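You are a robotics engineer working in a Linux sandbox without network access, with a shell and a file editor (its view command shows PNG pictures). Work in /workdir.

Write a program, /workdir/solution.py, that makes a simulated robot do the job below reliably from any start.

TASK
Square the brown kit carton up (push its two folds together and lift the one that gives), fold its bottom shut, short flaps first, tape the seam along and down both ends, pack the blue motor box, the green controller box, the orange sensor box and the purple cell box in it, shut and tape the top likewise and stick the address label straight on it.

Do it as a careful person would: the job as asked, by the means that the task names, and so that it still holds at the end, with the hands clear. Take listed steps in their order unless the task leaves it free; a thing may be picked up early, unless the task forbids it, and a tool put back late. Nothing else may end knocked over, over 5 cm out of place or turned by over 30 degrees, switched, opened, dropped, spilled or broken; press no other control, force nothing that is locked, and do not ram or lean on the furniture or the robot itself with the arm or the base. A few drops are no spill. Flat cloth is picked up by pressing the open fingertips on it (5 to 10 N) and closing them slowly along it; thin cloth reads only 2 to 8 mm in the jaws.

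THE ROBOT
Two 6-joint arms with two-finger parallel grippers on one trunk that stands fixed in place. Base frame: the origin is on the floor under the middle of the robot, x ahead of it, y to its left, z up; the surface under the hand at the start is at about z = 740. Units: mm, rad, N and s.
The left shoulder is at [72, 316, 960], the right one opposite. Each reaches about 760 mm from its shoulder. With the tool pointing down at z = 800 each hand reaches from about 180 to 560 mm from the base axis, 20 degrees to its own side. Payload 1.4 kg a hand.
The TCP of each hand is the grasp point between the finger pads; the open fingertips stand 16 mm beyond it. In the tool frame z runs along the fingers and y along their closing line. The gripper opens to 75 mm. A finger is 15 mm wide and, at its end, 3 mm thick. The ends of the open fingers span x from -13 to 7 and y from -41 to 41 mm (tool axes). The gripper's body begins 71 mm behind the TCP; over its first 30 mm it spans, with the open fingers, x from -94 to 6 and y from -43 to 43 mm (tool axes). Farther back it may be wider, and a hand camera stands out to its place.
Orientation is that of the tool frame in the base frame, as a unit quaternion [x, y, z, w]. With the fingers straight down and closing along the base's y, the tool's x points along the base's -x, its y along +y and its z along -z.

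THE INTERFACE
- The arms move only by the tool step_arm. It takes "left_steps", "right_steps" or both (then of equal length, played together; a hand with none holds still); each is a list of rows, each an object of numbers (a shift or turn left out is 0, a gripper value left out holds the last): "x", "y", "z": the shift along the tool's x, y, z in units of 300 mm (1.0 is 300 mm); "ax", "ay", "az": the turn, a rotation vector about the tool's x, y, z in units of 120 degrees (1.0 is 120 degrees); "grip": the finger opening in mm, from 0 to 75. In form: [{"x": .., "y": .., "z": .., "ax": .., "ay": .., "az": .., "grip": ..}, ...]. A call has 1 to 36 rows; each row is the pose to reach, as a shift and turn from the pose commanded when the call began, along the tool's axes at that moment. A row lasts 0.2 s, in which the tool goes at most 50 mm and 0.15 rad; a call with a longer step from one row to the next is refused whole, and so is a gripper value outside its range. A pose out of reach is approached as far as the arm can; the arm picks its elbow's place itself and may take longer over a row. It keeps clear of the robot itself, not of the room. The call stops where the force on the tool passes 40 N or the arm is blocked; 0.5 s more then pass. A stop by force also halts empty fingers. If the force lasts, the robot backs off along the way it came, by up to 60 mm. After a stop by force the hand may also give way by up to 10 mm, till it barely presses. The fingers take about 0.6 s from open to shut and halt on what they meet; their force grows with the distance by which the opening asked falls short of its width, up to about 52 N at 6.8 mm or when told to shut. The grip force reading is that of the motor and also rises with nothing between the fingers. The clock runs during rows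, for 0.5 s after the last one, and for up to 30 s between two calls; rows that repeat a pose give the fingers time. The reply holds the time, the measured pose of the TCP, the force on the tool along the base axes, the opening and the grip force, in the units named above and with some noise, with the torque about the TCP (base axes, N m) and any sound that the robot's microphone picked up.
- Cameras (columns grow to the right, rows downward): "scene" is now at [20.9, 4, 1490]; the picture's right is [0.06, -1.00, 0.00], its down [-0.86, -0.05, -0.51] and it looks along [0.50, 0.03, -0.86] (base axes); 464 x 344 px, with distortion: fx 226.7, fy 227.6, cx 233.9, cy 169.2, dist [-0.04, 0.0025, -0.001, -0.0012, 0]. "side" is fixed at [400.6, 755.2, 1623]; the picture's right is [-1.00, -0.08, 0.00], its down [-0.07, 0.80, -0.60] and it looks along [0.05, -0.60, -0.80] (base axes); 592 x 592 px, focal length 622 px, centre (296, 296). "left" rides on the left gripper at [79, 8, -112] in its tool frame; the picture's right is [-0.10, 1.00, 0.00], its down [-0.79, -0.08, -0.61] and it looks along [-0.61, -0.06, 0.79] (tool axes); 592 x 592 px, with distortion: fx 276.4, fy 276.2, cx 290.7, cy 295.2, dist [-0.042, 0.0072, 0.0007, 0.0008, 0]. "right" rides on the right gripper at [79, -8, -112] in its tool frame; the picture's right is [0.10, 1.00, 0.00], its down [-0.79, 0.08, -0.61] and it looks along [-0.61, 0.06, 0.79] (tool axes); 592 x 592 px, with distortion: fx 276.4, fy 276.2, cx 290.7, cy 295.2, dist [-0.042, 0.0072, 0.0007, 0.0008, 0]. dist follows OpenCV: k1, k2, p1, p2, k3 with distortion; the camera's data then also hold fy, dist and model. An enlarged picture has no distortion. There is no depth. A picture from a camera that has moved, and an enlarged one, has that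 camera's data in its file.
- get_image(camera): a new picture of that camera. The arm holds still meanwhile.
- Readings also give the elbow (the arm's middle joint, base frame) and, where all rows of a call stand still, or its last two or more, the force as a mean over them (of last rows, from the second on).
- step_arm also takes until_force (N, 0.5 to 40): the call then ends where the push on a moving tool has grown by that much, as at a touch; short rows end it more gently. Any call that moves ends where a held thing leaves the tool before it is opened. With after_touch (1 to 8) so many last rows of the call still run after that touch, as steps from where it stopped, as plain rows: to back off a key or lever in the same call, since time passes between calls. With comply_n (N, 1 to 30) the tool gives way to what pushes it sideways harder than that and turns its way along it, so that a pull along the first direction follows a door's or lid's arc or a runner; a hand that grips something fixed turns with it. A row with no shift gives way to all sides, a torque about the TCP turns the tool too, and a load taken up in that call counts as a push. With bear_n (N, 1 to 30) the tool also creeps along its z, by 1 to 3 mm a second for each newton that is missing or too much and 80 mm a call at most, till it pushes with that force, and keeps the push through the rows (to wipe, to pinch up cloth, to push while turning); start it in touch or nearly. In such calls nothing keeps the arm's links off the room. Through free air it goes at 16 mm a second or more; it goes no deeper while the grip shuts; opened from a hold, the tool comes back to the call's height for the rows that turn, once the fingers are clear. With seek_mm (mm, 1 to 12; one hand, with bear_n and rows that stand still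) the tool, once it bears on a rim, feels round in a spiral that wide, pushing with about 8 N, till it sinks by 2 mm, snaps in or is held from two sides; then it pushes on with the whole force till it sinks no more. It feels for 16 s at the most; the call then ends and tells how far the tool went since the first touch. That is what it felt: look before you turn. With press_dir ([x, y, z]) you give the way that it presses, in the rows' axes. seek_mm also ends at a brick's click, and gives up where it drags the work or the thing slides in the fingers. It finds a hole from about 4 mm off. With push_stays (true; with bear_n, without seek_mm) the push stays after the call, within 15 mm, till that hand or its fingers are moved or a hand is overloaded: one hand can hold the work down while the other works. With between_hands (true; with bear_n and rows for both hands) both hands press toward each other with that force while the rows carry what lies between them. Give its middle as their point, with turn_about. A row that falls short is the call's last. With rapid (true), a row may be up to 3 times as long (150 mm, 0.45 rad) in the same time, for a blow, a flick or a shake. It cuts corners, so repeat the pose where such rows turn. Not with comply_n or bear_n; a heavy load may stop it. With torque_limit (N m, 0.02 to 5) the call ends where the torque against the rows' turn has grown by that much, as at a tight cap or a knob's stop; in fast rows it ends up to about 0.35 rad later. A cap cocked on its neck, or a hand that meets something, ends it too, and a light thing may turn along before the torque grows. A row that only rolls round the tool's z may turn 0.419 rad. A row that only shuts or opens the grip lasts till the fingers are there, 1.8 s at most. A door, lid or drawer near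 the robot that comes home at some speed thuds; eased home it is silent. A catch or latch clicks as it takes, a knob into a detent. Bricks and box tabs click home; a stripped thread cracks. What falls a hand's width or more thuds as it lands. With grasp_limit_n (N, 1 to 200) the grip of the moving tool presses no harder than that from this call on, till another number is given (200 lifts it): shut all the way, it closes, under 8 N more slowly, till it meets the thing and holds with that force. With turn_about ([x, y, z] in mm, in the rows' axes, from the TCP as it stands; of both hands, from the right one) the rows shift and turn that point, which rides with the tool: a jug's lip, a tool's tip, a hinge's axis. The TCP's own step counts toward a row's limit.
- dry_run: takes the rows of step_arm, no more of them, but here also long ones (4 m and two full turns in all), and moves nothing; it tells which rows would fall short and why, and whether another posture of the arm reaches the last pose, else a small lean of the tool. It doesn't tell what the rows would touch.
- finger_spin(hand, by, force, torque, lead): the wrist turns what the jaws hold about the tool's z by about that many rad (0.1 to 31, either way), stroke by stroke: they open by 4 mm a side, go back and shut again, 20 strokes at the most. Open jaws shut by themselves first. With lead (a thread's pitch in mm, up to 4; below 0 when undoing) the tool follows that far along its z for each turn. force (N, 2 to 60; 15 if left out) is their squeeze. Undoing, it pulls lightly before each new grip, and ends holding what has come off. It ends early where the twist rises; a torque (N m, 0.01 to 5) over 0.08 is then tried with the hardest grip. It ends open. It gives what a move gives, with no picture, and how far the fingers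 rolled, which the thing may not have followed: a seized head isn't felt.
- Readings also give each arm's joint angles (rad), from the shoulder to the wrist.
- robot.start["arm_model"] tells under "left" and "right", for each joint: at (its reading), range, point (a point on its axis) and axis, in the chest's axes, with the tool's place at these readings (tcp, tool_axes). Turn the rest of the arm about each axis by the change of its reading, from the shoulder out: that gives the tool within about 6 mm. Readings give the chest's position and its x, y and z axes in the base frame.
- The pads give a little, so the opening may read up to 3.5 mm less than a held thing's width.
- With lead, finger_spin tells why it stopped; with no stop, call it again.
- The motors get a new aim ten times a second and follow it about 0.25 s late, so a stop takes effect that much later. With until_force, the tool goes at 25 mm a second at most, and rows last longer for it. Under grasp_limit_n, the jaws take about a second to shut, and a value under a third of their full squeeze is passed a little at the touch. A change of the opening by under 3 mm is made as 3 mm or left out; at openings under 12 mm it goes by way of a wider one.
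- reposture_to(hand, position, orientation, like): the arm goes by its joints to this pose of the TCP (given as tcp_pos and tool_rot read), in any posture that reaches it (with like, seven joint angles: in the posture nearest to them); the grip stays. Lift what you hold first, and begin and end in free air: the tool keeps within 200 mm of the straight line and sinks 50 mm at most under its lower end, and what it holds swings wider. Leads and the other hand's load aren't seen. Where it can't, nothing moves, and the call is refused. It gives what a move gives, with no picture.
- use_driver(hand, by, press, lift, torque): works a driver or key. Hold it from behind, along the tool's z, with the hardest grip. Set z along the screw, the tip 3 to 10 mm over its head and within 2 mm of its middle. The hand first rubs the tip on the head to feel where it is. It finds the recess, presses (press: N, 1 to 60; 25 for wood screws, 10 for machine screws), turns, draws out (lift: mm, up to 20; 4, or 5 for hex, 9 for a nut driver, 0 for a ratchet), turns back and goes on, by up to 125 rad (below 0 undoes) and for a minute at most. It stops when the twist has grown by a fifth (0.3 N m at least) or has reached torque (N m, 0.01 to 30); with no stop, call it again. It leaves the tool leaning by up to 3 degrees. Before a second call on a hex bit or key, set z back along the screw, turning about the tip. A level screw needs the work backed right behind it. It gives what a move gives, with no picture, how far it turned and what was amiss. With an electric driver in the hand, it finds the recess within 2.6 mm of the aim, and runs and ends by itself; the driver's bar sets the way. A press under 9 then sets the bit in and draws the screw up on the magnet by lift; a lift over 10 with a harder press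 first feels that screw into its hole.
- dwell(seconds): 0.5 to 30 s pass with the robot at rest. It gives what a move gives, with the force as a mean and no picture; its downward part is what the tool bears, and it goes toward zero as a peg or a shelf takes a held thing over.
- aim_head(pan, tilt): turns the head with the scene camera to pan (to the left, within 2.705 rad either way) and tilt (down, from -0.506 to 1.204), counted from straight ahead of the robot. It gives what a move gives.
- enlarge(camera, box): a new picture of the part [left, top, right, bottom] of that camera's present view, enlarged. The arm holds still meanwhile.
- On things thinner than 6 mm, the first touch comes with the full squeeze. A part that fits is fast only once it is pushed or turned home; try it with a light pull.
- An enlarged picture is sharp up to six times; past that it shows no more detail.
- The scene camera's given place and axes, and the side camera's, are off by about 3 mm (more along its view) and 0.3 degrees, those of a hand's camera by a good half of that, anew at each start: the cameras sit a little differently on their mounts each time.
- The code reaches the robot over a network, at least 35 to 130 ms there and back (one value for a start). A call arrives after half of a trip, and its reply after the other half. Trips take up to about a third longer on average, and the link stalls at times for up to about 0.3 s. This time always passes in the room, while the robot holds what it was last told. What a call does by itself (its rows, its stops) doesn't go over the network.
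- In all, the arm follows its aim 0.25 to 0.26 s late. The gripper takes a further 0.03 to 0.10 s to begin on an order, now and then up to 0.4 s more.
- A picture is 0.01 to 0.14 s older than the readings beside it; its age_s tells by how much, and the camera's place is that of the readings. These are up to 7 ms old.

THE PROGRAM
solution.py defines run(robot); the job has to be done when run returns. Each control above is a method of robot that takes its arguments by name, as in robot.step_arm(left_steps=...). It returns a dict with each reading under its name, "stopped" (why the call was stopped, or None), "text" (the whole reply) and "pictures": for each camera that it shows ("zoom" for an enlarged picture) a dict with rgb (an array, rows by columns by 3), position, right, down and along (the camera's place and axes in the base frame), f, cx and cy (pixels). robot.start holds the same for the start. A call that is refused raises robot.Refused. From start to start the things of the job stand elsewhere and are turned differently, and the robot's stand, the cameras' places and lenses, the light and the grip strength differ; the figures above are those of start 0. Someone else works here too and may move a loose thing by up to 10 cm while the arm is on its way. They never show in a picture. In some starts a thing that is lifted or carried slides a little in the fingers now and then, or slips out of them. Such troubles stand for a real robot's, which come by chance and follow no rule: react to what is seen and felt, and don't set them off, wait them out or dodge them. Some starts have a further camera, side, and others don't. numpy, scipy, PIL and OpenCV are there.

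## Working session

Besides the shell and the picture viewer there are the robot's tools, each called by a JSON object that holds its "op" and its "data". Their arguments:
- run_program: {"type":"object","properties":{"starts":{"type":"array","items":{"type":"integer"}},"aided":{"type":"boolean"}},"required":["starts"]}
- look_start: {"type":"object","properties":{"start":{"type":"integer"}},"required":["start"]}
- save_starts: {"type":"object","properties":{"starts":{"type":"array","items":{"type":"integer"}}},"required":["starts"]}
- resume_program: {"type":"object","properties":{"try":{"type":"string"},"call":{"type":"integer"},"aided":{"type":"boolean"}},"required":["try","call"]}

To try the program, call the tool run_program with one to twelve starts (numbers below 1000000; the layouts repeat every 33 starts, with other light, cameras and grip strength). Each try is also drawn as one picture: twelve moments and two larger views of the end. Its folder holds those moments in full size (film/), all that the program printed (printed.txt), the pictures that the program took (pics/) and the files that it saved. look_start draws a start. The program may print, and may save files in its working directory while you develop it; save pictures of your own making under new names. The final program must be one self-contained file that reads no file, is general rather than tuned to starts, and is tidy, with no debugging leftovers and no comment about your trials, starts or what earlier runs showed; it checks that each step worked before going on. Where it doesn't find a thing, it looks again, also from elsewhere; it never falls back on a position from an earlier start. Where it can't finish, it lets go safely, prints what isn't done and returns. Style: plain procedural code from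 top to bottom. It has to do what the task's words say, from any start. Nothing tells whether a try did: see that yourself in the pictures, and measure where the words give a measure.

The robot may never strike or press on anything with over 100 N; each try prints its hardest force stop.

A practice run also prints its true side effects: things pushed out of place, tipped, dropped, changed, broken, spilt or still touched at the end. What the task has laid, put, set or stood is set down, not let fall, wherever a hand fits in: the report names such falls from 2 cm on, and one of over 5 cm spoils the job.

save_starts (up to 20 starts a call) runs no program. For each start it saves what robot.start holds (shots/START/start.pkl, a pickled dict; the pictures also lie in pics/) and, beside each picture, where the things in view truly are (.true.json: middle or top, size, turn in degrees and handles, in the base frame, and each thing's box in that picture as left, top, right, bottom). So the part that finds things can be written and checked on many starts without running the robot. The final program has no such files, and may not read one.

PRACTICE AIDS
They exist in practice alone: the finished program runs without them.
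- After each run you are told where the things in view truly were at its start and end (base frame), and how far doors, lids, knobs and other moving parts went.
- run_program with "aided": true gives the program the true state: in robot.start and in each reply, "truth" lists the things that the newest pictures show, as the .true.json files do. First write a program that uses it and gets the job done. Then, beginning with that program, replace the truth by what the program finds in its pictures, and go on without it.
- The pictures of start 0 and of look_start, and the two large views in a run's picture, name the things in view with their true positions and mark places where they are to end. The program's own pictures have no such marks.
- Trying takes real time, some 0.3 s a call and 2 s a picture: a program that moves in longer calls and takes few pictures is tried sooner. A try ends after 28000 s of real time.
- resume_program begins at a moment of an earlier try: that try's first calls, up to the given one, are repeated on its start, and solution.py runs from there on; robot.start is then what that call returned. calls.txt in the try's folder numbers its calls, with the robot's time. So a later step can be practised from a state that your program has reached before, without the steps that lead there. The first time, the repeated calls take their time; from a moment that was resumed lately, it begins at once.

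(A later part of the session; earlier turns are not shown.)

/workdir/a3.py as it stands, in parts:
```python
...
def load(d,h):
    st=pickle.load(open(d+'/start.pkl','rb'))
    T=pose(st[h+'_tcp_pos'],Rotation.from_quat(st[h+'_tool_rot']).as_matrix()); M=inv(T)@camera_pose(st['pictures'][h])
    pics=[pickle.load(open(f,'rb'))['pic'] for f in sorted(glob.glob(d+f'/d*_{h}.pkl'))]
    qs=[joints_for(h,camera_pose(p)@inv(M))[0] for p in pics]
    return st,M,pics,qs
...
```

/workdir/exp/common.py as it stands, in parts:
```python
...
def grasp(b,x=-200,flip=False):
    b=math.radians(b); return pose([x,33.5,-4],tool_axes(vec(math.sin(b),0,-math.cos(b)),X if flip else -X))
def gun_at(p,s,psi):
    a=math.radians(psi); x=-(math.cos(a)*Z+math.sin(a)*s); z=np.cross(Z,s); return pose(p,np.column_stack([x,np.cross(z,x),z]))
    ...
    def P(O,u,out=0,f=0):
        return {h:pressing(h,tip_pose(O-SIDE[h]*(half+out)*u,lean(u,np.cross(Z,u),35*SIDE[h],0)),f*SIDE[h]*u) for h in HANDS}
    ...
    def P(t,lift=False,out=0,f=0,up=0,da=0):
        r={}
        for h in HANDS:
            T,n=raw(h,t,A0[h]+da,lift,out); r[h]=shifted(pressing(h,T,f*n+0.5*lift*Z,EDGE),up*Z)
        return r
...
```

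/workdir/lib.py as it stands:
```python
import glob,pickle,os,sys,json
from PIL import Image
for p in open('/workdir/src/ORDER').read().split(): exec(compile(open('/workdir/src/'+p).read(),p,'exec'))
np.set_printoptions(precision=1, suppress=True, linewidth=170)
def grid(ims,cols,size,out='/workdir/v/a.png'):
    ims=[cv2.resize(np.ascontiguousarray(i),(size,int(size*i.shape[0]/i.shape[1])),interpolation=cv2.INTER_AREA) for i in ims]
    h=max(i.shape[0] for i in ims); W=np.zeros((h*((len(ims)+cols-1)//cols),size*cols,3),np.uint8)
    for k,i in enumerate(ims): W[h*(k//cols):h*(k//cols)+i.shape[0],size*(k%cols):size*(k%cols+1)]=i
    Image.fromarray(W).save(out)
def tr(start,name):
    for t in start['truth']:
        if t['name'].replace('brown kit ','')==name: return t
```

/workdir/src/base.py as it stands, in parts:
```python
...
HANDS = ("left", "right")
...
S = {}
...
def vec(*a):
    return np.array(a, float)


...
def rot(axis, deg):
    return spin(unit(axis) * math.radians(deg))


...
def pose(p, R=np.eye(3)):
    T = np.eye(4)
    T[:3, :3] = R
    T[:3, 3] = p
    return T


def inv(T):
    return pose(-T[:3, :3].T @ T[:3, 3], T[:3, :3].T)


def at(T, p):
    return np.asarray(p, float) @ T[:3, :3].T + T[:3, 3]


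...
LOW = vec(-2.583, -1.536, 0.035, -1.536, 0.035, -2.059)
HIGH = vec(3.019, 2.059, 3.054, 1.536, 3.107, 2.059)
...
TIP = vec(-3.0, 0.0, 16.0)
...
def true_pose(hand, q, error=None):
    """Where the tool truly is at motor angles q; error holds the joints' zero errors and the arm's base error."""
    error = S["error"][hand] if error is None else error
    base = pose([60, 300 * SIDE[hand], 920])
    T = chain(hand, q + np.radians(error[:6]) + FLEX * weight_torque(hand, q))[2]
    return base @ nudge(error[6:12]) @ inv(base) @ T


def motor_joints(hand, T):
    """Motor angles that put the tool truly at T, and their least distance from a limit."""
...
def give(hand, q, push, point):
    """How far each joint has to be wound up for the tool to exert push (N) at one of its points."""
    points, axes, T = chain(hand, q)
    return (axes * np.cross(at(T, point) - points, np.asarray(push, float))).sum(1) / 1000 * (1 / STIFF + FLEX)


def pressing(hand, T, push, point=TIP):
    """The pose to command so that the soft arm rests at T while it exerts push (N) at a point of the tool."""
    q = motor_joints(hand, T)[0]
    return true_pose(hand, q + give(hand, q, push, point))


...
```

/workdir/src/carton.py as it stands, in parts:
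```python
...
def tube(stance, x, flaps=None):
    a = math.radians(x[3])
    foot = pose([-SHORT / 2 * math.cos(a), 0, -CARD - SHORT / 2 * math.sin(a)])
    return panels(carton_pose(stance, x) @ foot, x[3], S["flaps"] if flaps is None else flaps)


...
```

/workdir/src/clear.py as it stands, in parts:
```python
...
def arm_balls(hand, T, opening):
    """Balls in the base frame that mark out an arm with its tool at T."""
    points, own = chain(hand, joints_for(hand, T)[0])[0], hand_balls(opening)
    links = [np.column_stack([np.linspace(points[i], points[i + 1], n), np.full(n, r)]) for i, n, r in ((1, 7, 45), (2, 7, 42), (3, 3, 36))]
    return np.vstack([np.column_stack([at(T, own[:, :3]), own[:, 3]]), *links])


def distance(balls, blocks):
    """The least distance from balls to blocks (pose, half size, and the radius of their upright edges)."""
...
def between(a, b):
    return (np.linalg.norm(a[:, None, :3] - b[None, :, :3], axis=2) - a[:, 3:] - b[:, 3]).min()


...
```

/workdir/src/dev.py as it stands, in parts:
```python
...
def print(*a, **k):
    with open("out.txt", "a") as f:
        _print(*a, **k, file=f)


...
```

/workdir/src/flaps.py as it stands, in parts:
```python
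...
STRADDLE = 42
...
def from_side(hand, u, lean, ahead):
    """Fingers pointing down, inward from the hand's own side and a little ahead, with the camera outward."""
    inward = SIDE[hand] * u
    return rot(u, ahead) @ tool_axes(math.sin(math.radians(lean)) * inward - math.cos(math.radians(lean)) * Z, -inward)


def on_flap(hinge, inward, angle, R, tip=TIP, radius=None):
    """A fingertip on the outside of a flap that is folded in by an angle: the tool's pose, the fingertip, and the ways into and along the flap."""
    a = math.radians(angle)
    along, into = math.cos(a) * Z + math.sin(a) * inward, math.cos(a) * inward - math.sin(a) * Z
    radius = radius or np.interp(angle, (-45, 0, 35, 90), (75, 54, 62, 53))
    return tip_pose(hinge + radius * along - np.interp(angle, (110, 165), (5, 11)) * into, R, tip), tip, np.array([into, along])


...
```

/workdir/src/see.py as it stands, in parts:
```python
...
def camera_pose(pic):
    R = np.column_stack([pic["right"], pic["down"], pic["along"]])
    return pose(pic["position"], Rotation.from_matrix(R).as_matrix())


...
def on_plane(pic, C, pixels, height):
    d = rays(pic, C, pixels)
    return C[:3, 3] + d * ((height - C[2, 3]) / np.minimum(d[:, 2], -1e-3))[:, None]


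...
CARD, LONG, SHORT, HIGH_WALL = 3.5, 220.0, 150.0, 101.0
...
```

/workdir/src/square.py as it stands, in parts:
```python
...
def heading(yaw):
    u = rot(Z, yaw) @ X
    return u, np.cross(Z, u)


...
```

View /workdir/v/a.png

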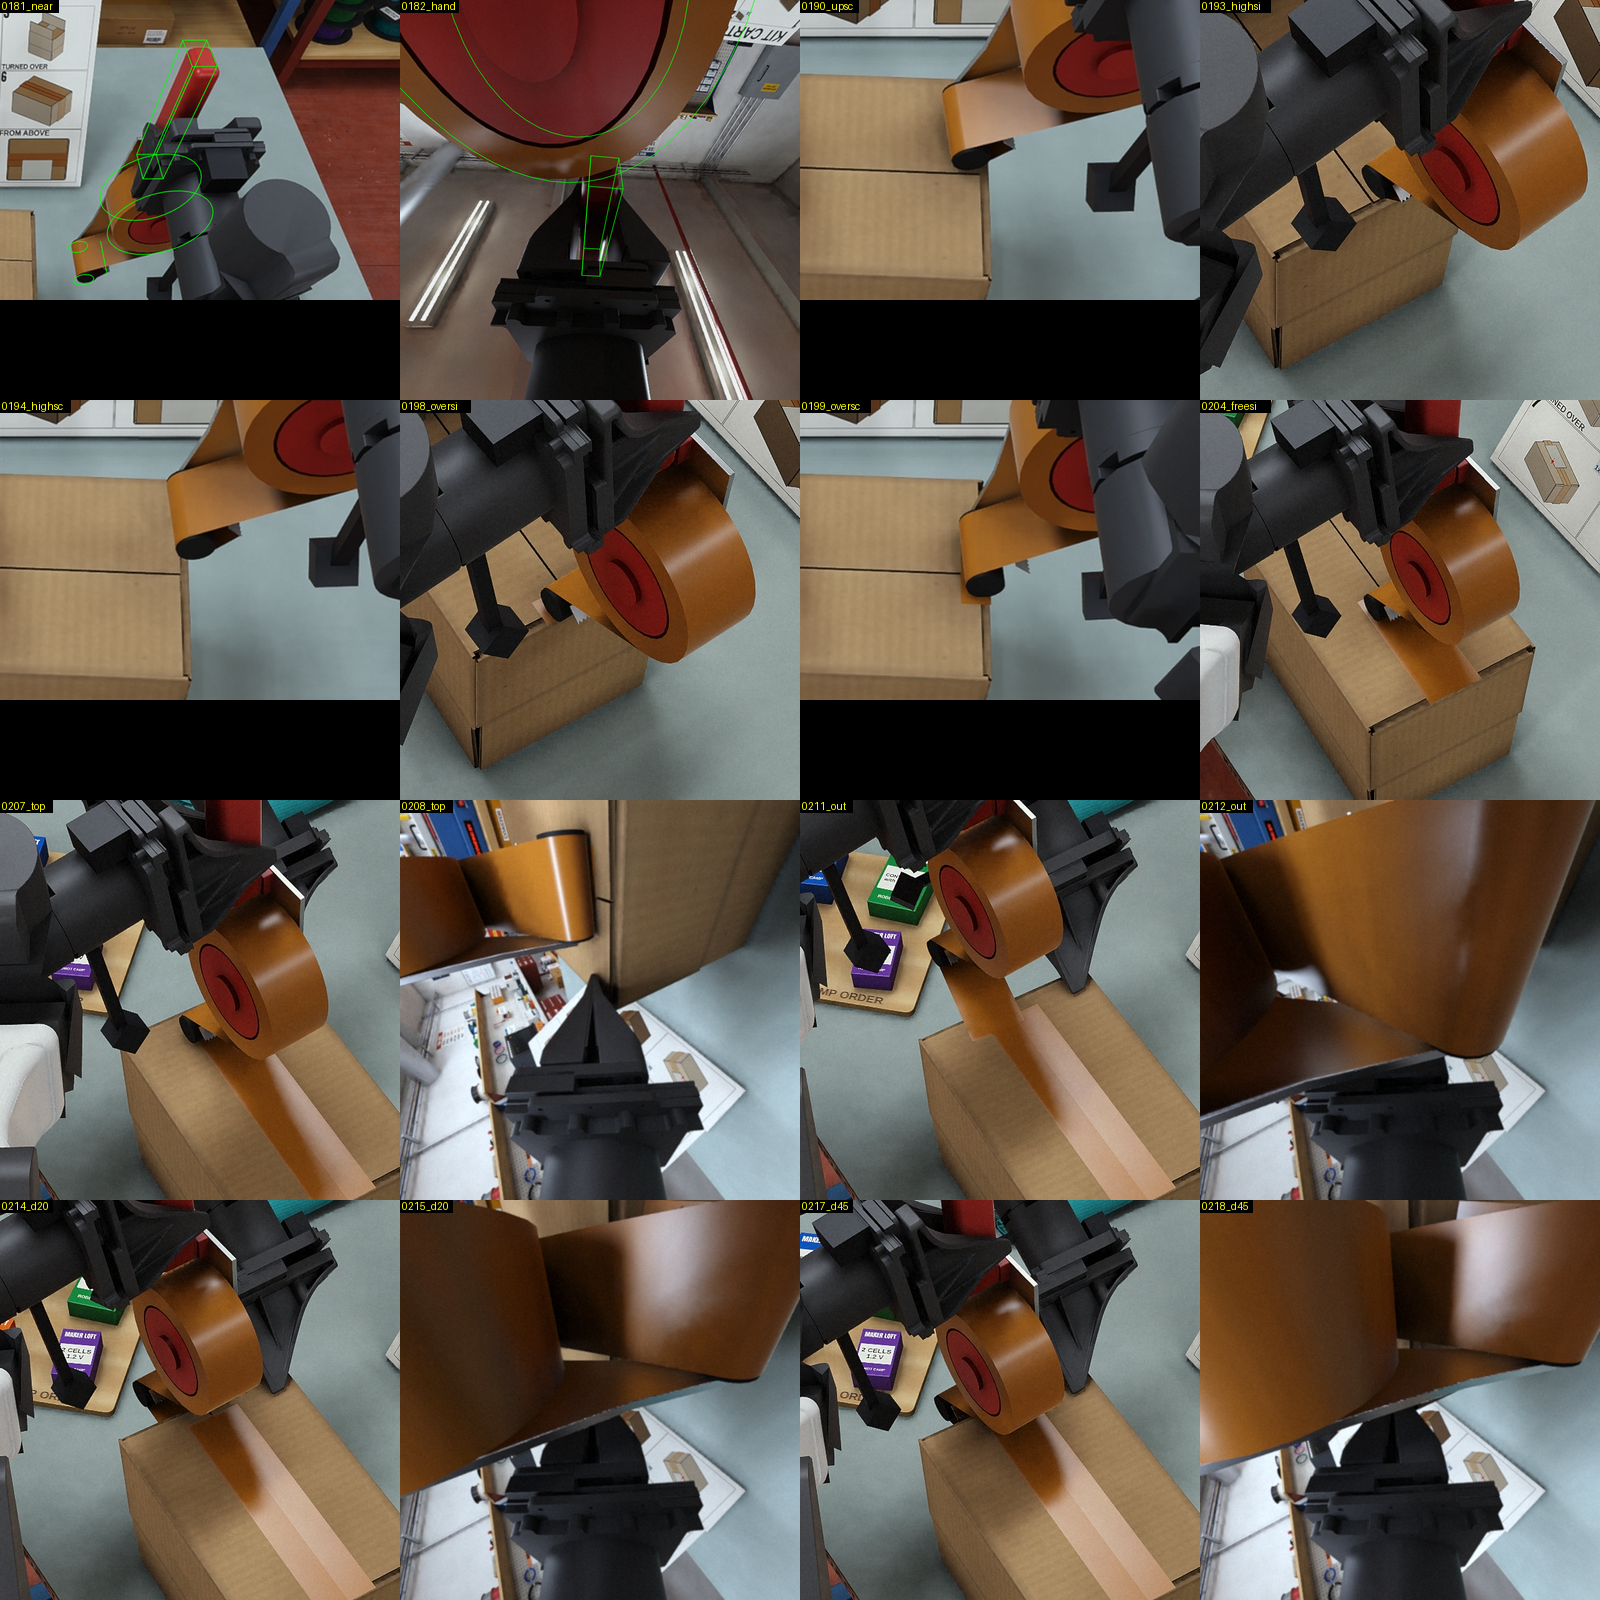

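View /workdir/v/b.png

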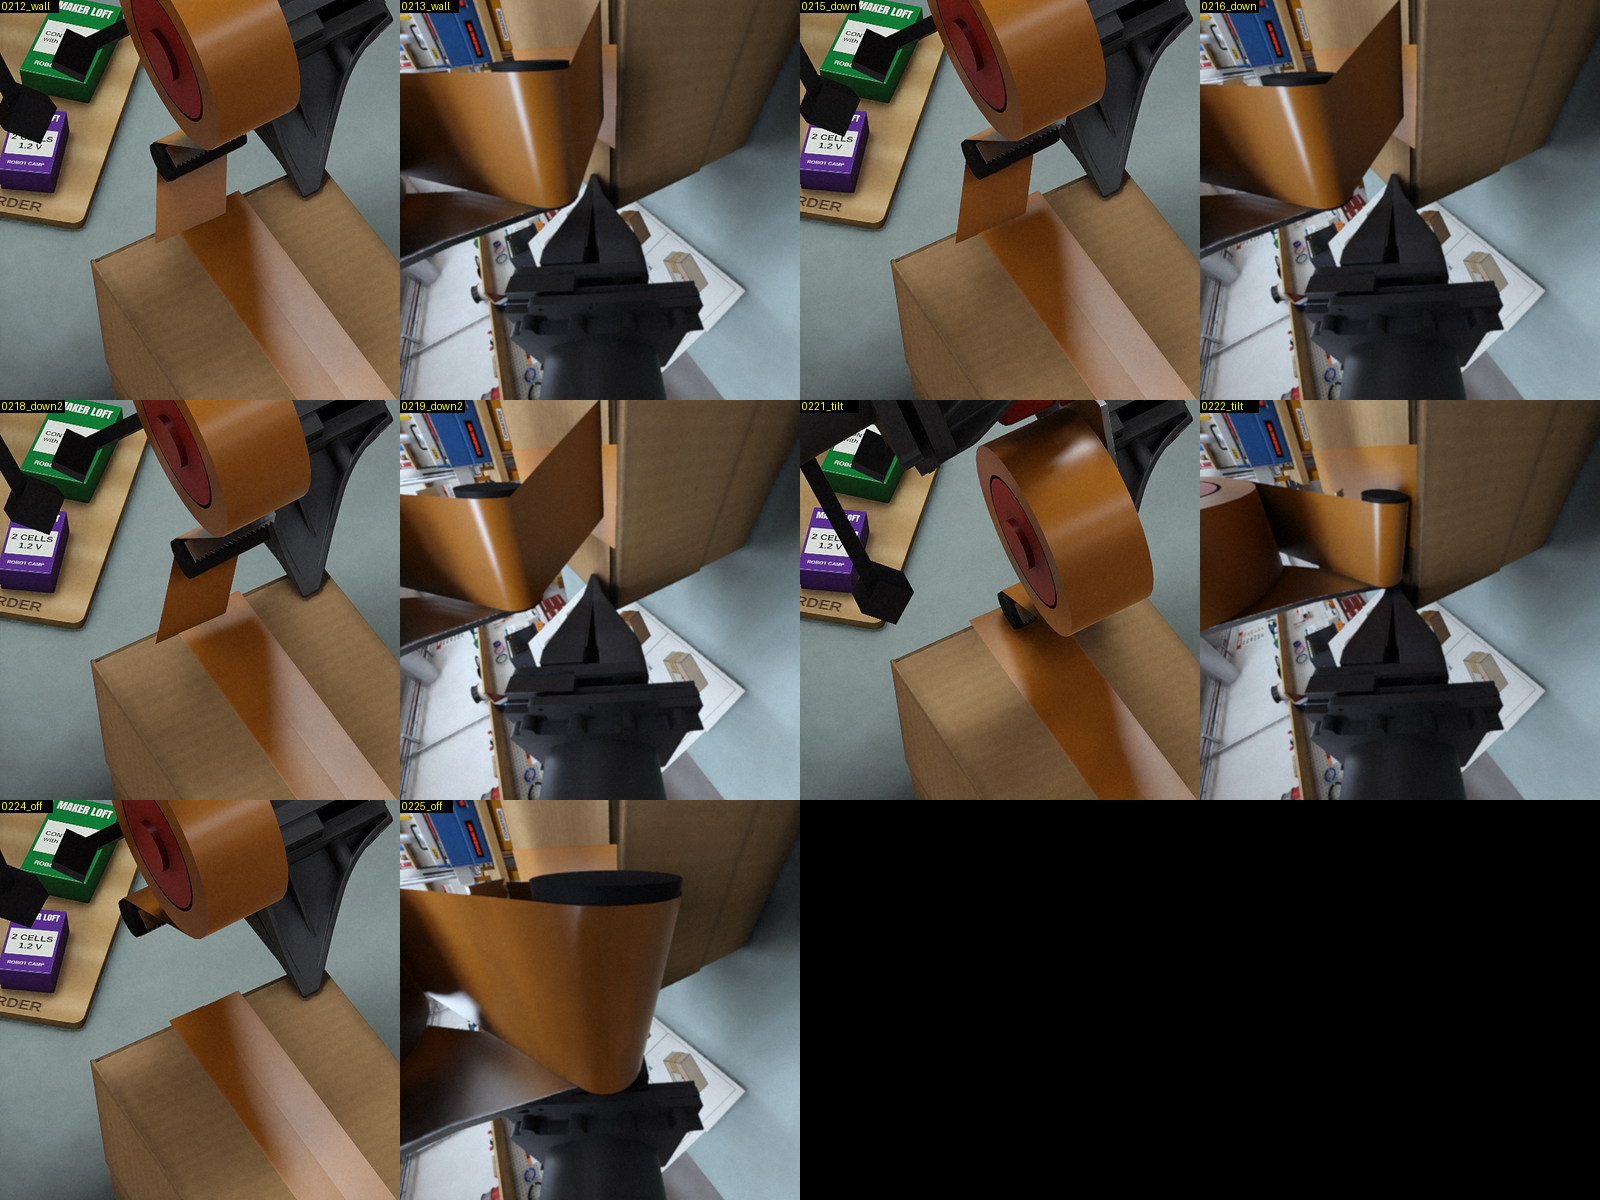

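```bash
cd /workdir; cat > a18.py <<'E'
from lib import *
exec(open('exp/common.py').read())
S['error']={h:np.zeros(12) for h in HANDS}; S['load']={}
np.set_printoptions(precision=2)
MAST=[(pose([0,0,1100]),vec(45,45,400),45),(pose([0,0,870]),vec(150,420,20))]
def study(cx,cy,sd,top,b,flip,gx=-195,verbose=False):
    s=rot(Z,sd)@X; o=vec(cx,cy,top); g=grasp(b,gx,flip); P=inv(g)[:3,3]
    out=[]
    for (d,h),F,psis in (((-160,-55),0*s,(-20,-10,0,10)),((-125,-55),7*s,(-20,-10,0,10)),((-125,10),4*s,(-20,-10,0,10)),((-100,12),-7*Z,(-10,0,10,20)),((0,12),-7*Z,(-10,0,10,20)),((100,12),-7*Z,(20,30,45)),((140,0),0*s,(46,55)),((125,-55),-7*s,(46,55))):
        best=None
        for p in psis:
            G=gun_at(o+d*s+h*Z,s,p); T=G@g
            q,m=motor_joints('right',T)
            if m>-0.2:
                q2=q+give('right',q,F,P)+give('right',q,4.4*Z,at(inv(g),[-112,42,0])); m=min(m,(q2-LOW).min(),(HIGH-q2).min())
            if best is None or m>best[0]: best=(m,p,q,T,G)
        m,p,q,T,G=best
        c=distance(arm_balls('right',T,22)[:-17],MAST) if m>0 else 0
        out.append((m,c))
        if verbose:
            C=np.array([at(true_pose('right',q+give('right',q,f,P)),P)-at(true_pose('right',q),P) for f in (s,np.cross(s,Z),Z)])@np.array([s,np.cross(s,Z),Z]).T
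            print(d,h,'psi',p,'m %.2f c %.0f'%(m,c),np.degrees(q).round(),'soft',np.diag(C).round(1))
    return min(o[0] for o in out),min(o[1] for o in out)
if __name__=='__main__':
  for flip in (False,True):
    for sd in (135,150,165,180,195):
        R=[]
        for b in (-10,0,15,30,45):
            r=[study(430,0,sd,top,b,flip) for top in (920,845)]
            R.append('b%d: %.2f/%.2f c%.0f'%(b,r[0][0],r[1][0],min(r[0][1],r[1][1])))
        print(flip,sd,' | '.join(R))
E
python3 a18.py; cat exp/p1.py; grep -l "" runs/*/printed.txt | head -0
```

```text
False 135 b-10: -0.80/-0.80 c0 | b0: -0.73/-0.73 c0 | b15: -0.77/-0.77 c0 | b30: -0.78/-0.78 c0 | b45: -1.06/-1.06 c0
False 150 b-10: -0.78/-0.78 c0 | b0: -0.73/-0.73 c0 | b15: -0.66/-0.66 c0 | b30: -0.59/-0.59 c0 | b45: -0.82/-0.82 c0
False 165 b-10: -0.68/-0.68 c0 | b0: -0.73/-0.73 c0 | b15: -0.50/-0.50 c0 | b30: -0.37/-0.37 c0 | b45: -0.51/-0.51 c0
False 180 b-10: -0.51/-0.76 c0 | b0: -0.73/-0.73 c0 | b15: -0.27/-0.27 c0 | b30: -0.14/-0.14 c0 | b45: -0.25/-0.23 c0
False 195 b-10: -1.40/-1.63 c0 | b0: -0.73/-0.73 c0 | b15: -0.41/-0.29 c0 | b30: -0.49/-0.33 c0 | b45: -0.57/-0.38 c0
True 135 b-10: 0.33/0.05 c36 | b0: 0.63/0.35 c45 | b15: 0.55/0.55 c26 | b30: 0.38/0.38 c32 | b45: -0.13/0.11 c0
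True 150 b-10: 0.20/-0.19 c0 | b0: 0.51/0.13 c14 | b15: 0.61/0.65 c-4 | b30: 0.26/0.57 c8 | b45: -0.09/0.23 c0
True 165 b-10: 0.13/-0.33 c0 | b0: 0.30/-0.08 c0 | b15: 0.32/0.31 c26 | b30: 0.00/0.30 c-8 | b45: -0.30/0.01 c-31
True 180 b-10: 0.05/-0.60 c0 | b0: 0.13/-0.23 c0 | b15: -0.01/0.05 c0 | b30: -0.29/-0.01 c0 | b45: -0.52/-0.22 c0
True 195 b-10: -1.46/-1.87 c0 | b0: -0.09/-0.26 c0 | b15: -0.47/-0.28 c0 | b30: -0.62/-0.38 c0 | b45: -0.75/-0.47 c0
def run(robot):
    begin(robot); S['flaps']={}
    T=calibrate(); print('flat',table_numbers(T)); tell()
    travel(PARK); picture('scene')
    b=truth('order board'); g=truth('red tape gun')
    left=at(pose(b['centre'],rot(Z,b['yaw'])),CORNERS*np.array(b['size'])/2)[:,1].min(); right=g['centre'][1]+64
    mid=(left+right)/2; S['work']=vec(440,np.clip(mid,-20,50)); goal=on_table([440,min(mid+87,130),-90]); print('gap',left,right,S['work'],table_numbers(goal))
    mark('cal')
    drag_flat(T,goal); travel(PARK)
    T=find_flat_carton()[0]; print('flat',table_numbers(T)); tell()
    mark('slid')
    lift_fold(T,8); hands_up()
    st,x=find_carton('lying',np.r_[table_numbers(T),88]); tell()
    S['x']=x; mark('up')
    if x[3]<60: return
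    push_lying(x,S['work'][1])
    st,x=find_carton('lying',vec(x[0],S['work'][1],-90,x[3])); tell()
    S['x']=x; mark('lying')
    quarter_turn('lying',x,S['work']-(15,0),32,0)
    st,x=find_carton('bottom up',vec(*(S['work']-(15,0)),-90,90),['lying']); tell()
    S['x']=x; mark('stand')
```

```bash
cd /workdir; cat > a19.py <<'E'
from a18 import *
for a in ((430,0,150,920,15,True),(430,0,150,845,15,True),(430,0,165,920,15,True),(430,0,165,845,15,True)):
    print(a); study(*a,verbose=True)
E
python3 a19.py; ls runs/061*; ls runs/061*/film | head -20
```

```text
(430, 0, 150, 920, 15, True)
-160 -55 psi 10 m 0.73 c 359 [ 14.  21.  90.  -2.  48. -24.] soft [19.   7.7 10.3]
-125 -55 psi 10 m 0.71 c 330 [ 17.  15.  97.  -5.  51. -23.] soft [18.3  8.  10.3]
-125 10 psi 10 m 0.61 c 359 [ 17.  15.  83.  10.  51. -23.] soft [18.   7.7 10.4]
-100 12 psi 20 m 0.88 c 321 [ 25.   4.  98.   3.  62. -28.] soft [15.9  9.1 12.9]
0 12 psi 20 m 1.09 c 235 [ 41.  -6. 108.   1.  76. -24.] soft [13.9 10.1 12.5]
100 12 psi 20 m 1.08 c 137 [ 59. -10. 112.   1.  94. -20.] soft [12.8 10.6 11.3]
140 0 psi 46 m 0.88 c -4 [ 86.  -1. 119. -17. 127. -39.] soft [11.4  8.   7.9]
125 -55 psi 46 m 0.79 c 7 [ 84.   3. 129. -31. 124. -40.] soft [11.3  8.8  8.1]
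(430, 0, 150, 845, 15, True)
-160 -55 psi 10 m 0.79 c 341 [ 14.  25. 101. -18.  48. -24.] soft [19.5  8.2 10.1]
-125 -55 psi 10 m 0.71 c 311 [ 17.  20. 109. -21.  51. -23.] soft [18.8  8.5 10.1]
-125 10 psi 10 m 0.77 c 327 [ 17.  16.  99.  -7.  51. -23.] soft [18.4  8.1 10.3]
-100 12 psi 20 m 1.04 c 286 [ 25.   6. 113. -14.  62. -28.] soft [16.2  9.6 12.8]
0 12 psi 10 m 0.98 c 229 [ 33.   0. 118. -13.  66. -17.] soft [15.5  9.8 10.7]
100 12 psi 20 m 0.82 c 137 [ 59.  -8. 127. -17.  94. -20.] soft [12.8 11.3 11.2]
140 0 psi 46 m 0.77 c -4 [ 86.   7. 130. -36. 127. -39.] soft [11.6  8.7  7.6]
125 -55 psi 46 m 0.65 c 7 [ 84.  15. 137. -51. 124. -40.] soft [11.4  9.6  7.6]
(430, 0, 165, 920, 15, True)
-160 -55 psi 10 m 0.38 c 404 [ 15.  34.  69.  12.  35. -32.] soft [20.8  7.   9.5]
-125 -55 psi 10 m 0.46 c 372 [ 17.  26.  81.   7.  37. -31.] soft [20.5  6.9  9.3]
-125 10 psi 10 m 0.32 c 398 [ 17.  27.  64.  22.  37. -31.] soft [20.1  6.7  9.2]
-100 12 psi 20 m 0.69 c 355 [ 22.  12.  88.   9.  44. -36.] soft [18.4  7.7 12. ]
0 12 psi 20 m 0.92 c 265 [ 33.  -5. 106.   4.  55. -31.] soft [16.5  8.2 11.9]
100 12 psi 20 m 0.99 c 168 [ 49. -17. 117.   4.  70. -26.] soft [13.9  9.5 11.9]
140 0 psi 46 m 0.66 c 26 [ 84. -21. 137. -16. 110. -43.] soft [ 9.4  9.7 10.6]
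125 -55 psi 46 m 0.48 c 41 [ 81. -17. 147. -31. 106. -44.] soft [ 9.3 10.5 11.1]
(430, 0, 165, 845, 15, True)
-160 -55 psi 10 m 0.56 c 387 [ 15.  36.  82.  -3.  35. -32.] soft [21.5  7.3  9.4]
-125 -55 psi 10 m 0.46 c 355 [ 17.  30.  93.  -9.  37. -31.] soft [21.2  7.1  9.1]
-125 10 psi 10 m 0.51 c 369 [ 17.  26.  83.   5.  37. -31.] soft [20.6  6.9  9.3]
-100 12 psi 20 m 0.74 c 322 [ 22.  13. 103.  -8.  44. -36.] soft [18.8  8.  12. ]
0 12 psi 20 m 0.91 c 234 [ 33.  -3. 122. -13.  55. -31.] soft [16.8  8.6 11.8]
100 12 psi 20 m 0.71 c 154 [ 49. -15. 133. -14.  70. -26.] soft [14.1 10.1 11.8]
140 0 psi 46 m 0.43 c 26 [ 84. -13. 150. -37. 110. -43.] soft [ 9.4 10.6 10.2]
125 -55 psi 46 m 0.31 c 30 [ 81.  -1. 157. -57. 106. -44.] soft [ 9.3 11.7 10.3]
calls.txt
film
film.png
log.txt
mark_held.pkl
out.txt
pics
printed.txt
rec.jsonl
s0148_s.png
s0150_s.png
s0152_s.png
s0154_s.png
s0157_s.png
s0159_s.png
s0161_s.png
s0163_s.png
s0165_s.png
s0167_s.png
s0171_h.png
solution.py
00_178s.png
01_178s.png
02_188s.png
03_188s.png
04_188s.png
05_188s.png
06_198s.png
07_198s.png
08_198s.png
09_198s.png
10_206s.png
11_206s.png
```

View /workdir/runs/065_start45/film.png

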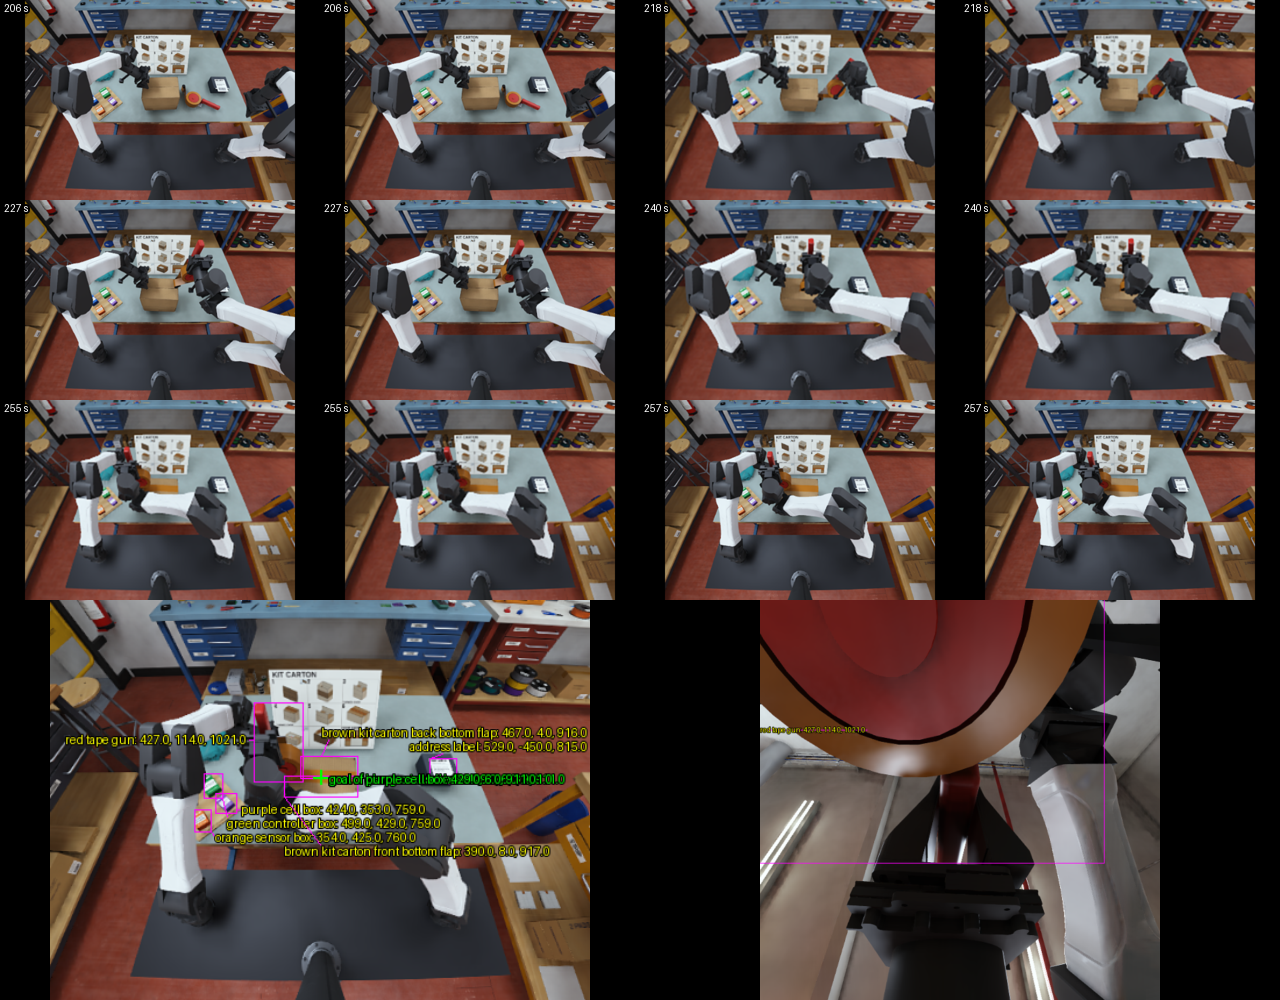

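```bash
cd /workdir; cat > a20.py <<'E'
from lib import *
st=pickle.load(open('shots/0/start.pkl','rb')); P=st['pictures']
sc,sd=P['scene'],P['side']
ims=[cv2.resize(np.asarray(p['rgb'],np.uint8),None,fx=f,fy=f,interpolation=cv2.INTER_CUBIC) for p,f in ((sc,2),(sd,1.162))]
Image.fromarray(np.hstack([ims[0],ims[1][:688]])).save('v/a.png')
print(on_plane(sc,camera_pose(sc),[[230,322],[214,322],[246,322]],890))
E
python3 a20.py
```

```text
[[-22.8   8.7 890. ]
 [-25.   44.3 890. ]
 [-20.8 -26.9 890. ]]
```

View /workdir/v/a.png

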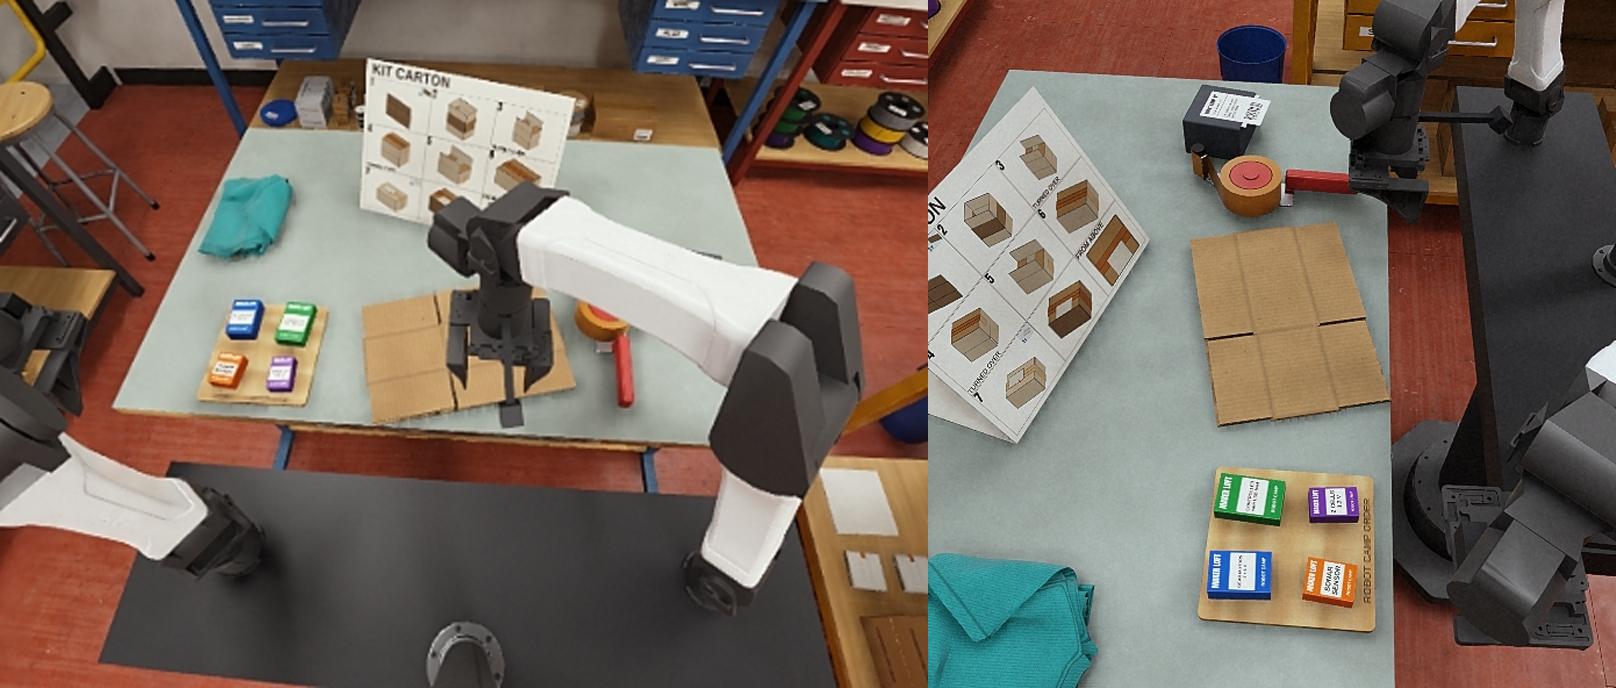

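```bash
cd /workdir; cat > a21.py <<'E'
from lib import *
exec(open('exp/common.py').read())
S['error']={h:np.zeros(12) for h in HANDS}; S['load']={}
np.set_printoptions(precision=2)
# how near were the arms (my balls) in commanded poses that the robot accepted / refused?
for run in ('053','061','065','067','048'):
    R=[json.loads(l) for l in open(glob.glob(f'runs/{run}*/rec.jsonl')[0])]
    c=[(round(between(*[arm_balls(h,np.array(r[h]['aim']),r[h]['w']) for h in HANDS])),r['n'],r['stop']) for r in R]
    print(run,sorted(c)[:5])
s=rot(Z,87)@X; f=vec(428.5,6,920)+113.5*s; g=grasp(-8,-198,True); L=np.array(json.loads(open(glob.glob('runs/067*/rec.jsonl')[0]).readline())['left']['aim'])
for d,h,p,F in ((-3,14,15,0),(28,12,20,0),(32,-12,25,0),(12,-12,25,-5),(18,-55,5,-5)):
    T=pressing('right',gun_at(f+d*s+h*Z,s,p)@g,F*s,inv(g)[:3,3]); print(d,h,p,round(between(arm_balls('left',L,0),arm_balls('right',T,22))))
E
python3 a21.py; grep -o "[^|]*other arm[^|]*" runs/067*/log.txt | head -3
```

```text
053 [(23, 126, None), (23, 127, None), (33, 141, None), (34, 129, None), (34, 131, None)]
061 [(6, 149, None), (8, 147, None), (16, 146, None), (19, 145, None), (23, 151, None)]
065 [(44, 213, None), (48, 210, None), (54, 216, None), (65, 202, None), (105, 201, None)]
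067 [(36, 223, None), (44, 210, 'out of reach'), (45, 211, 'out of reach'), (46, 214, 'out of reach'), (46, 217, 'out of reach')]
048 [(145, 93, None), (152, 99, None), (156, 97, None), (157, 95, None), (175, 101, None)]
-3 14 15 49
28 12 20 2
32 -12 25 -29
12 -12 25 -12
18 -55 5 55
 right hand out of reach, approached as far as the arm can: row 7 (row 7: the arm would meet the other arm; short by 6.0 mm and 0.017 rad) 
 right hand out of reach, approached as far as the arm can: row 2 (row 2: the arm would meet the other arm; short by 4.0 mm and 0.017 rad) 
 right hand out of reach, approached as far as the arm can: row 4 (row 4: the arm would meet the other arm; short by 12.0 mm and 0.052 rad) 
```

```bash
cd /workdir; cat > a22.py <<'E'
from lib import *
exec(open('exp/common.py').read())
S['error']={h:np.zeros(12) for h in HANDS}; S['load']={}
np.set_printoptions(precision=2)
half=(SHORT+CARD)/2
def study(top,cy,leanR,azR,leanL,tilt,aR,aL,yaw=-20,cx=420,verbose=False,push=8):
    o=vec(cx,cy,top); u,w=heading(yaw); hook=TIP+STRADDLE/2*Y
    out=[]
    for a in (-10,5,22,40,58,75,90,91):
        ar=min(90,a*1.1); 
        RR=rot(Z,azR)@from_side('right',-w,leanR,0)
        RL=from_side('left',u,leanL,-tilt*(a<91))
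        r=on_flap(o-np.interp(a,(10,70),aR)*u-half*w,w,ar,RR); l=on_flap(o-np.interp(a,(10,70),aL)*u+half*w,-w,min(a,90),RL,hook)
        C={h:pressing(h,T,(push if a<91 else 15)*ways[0],tip) for h,(T,tip,ways) in (('right',r),('left',l))}
        m=[min(motor_joints(h,C[h])[1],motor_joints(h,T[0])[1]) for h,T in (('right',r),('left',l))]
        c=between(arm_balls('left',C['left'],STRADDLE),arm_balls('right',C['right'],0))
        c2=between(arm_balls('left',l[0],STRADDLE),arm_balls('right',r[0],0))
        x=vec(cx,cy,yaw,90); st='bottom up' if top>900 else 'upright'; e=-1 if top>900 else 1
        near,farw=('front','back') if top>900 else ('back','front')
        B=tube(st,x,{(near,e):ar,(farw,e):min(a,90),('left',e):90,('right',e):90}); B=list(B.values())
        cl=[distance(arm_balls(h,T[0],op)[4:],B) for h,T,op in (('right',r,0),('left',l,STRADDLE))]
        low=min((b[:,2]-b[:,3]).min() for b in (arm_balls('left',l[0],STRADDLE),arm_balls('right',r[0],0)))
        out.append((*m,c,c2,*cl,low))
        if verbose: print(a,np.array(out[-1]).round(2),np.degrees(motor_joints('right',C['right'])[0]).round(),np.degrees(motor_joints('left',C['left'])[0]).round())
    return np.array(out).min(0)
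if __name__=='__main__':
  for leanR,azR in ((35,0),(45,0),(50,0),(45,15),(45,30)):
    for leanL,tilt in ((45,25),(35,25),(45,12)):
        print(leanR,azR,leanL,tilt,study(918,0,leanR,azR,leanL,tilt,(15,-30),(25,70)),study(843,0,leanR,azR,leanL,tilt,(15,-30),(25,70)))
E
python3 a22.py
```

```text
35 0 45 25 [  0.68   0.7   10.03  25.46   2.76   5.2  915.  ] [  0.9    0.54  13.05  25.46   3.01   5.45 840.96]
35 0 35 25 [  0.68   0.86   9.17  13.89   2.76   7.91 915.  ] [  0.9    0.72  12.24  13.89   3.01   8.16 842.05]
35 0 45 12 [  0.68   0.79   0.7    6.89   2.76   6.84 915.  ] [  0.9    0.62   3.33   6.89   3.01   7.09 841.15]
45 0 45 25 [  0.92   0.7   16.34  32.52   4.68   5.2  915.  ] [  0.87   0.54  18.66  32.52   4.87   5.45 840.96]
45 0 35 25 [  0.92   0.86  12.28  13.99   4.68   7.91 915.  ] [  0.87   0.72  12.37  13.99   4.87   8.16 841.64]
45 0 45 12 [  0.92   0.79   6.36  18.71   4.68   6.84 915.  ] [  0.87   0.62   8.97  18.71   4.87   7.09 841.15]
50 0 45 25 [  0.85   0.7   24.77  34.3    6.41   5.2  915.  ] [  0.79   0.54  27.26  34.3    6.55   5.45 840.96]
50 0 35 25 [  0.85   0.86  20.46  16.98   6.41   7.91 915.  ] [  0.79   0.72  22.58  16.98   6.55   8.16 841.11]
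50 0 45 12 [  0.85   0.79  14.21  24.24   6.41   6.84 915.  ] [  0.79   0.62  14.23  24.24   6.55   7.09 841.11]
45 15 45 25 [  0.71   0.7   19.58  37.33   3.82   5.2  915.  ] [  0.76   0.54  22.19  37.33   4.05   5.45 840.96]
45 15 35 25 [  0.71   0.86  16.74  23.58   3.82   7.91 915.  ] [  0.76   0.72  18.71  23.58   4.05   8.16 841.64]
45 15 45 12 [  0.71   0.79  13.72  22.21   3.82   6.84 915.  ] [  0.76   0.62  15.51  22.21   4.05   7.09 841.15]
45 30 45 25 [  0.41   0.7   25.63  41.33   3.45   5.2  915.  ] [  0.66   0.54  28.29  41.33   3.7    5.45 840.96]
45 30 35 25 [  0.41   0.86  19.13  26.9    3.45   7.91 915.  ] [  0.66   0.72  20.59  26.9    3.7    8.16 841.64]
45 30 45 12 [  0.41   0.79  12.36  27.13   3.45   6.84 915.  ] [  0.66   0.62  11.97  27.13   3.7    7.09 841.15]
```

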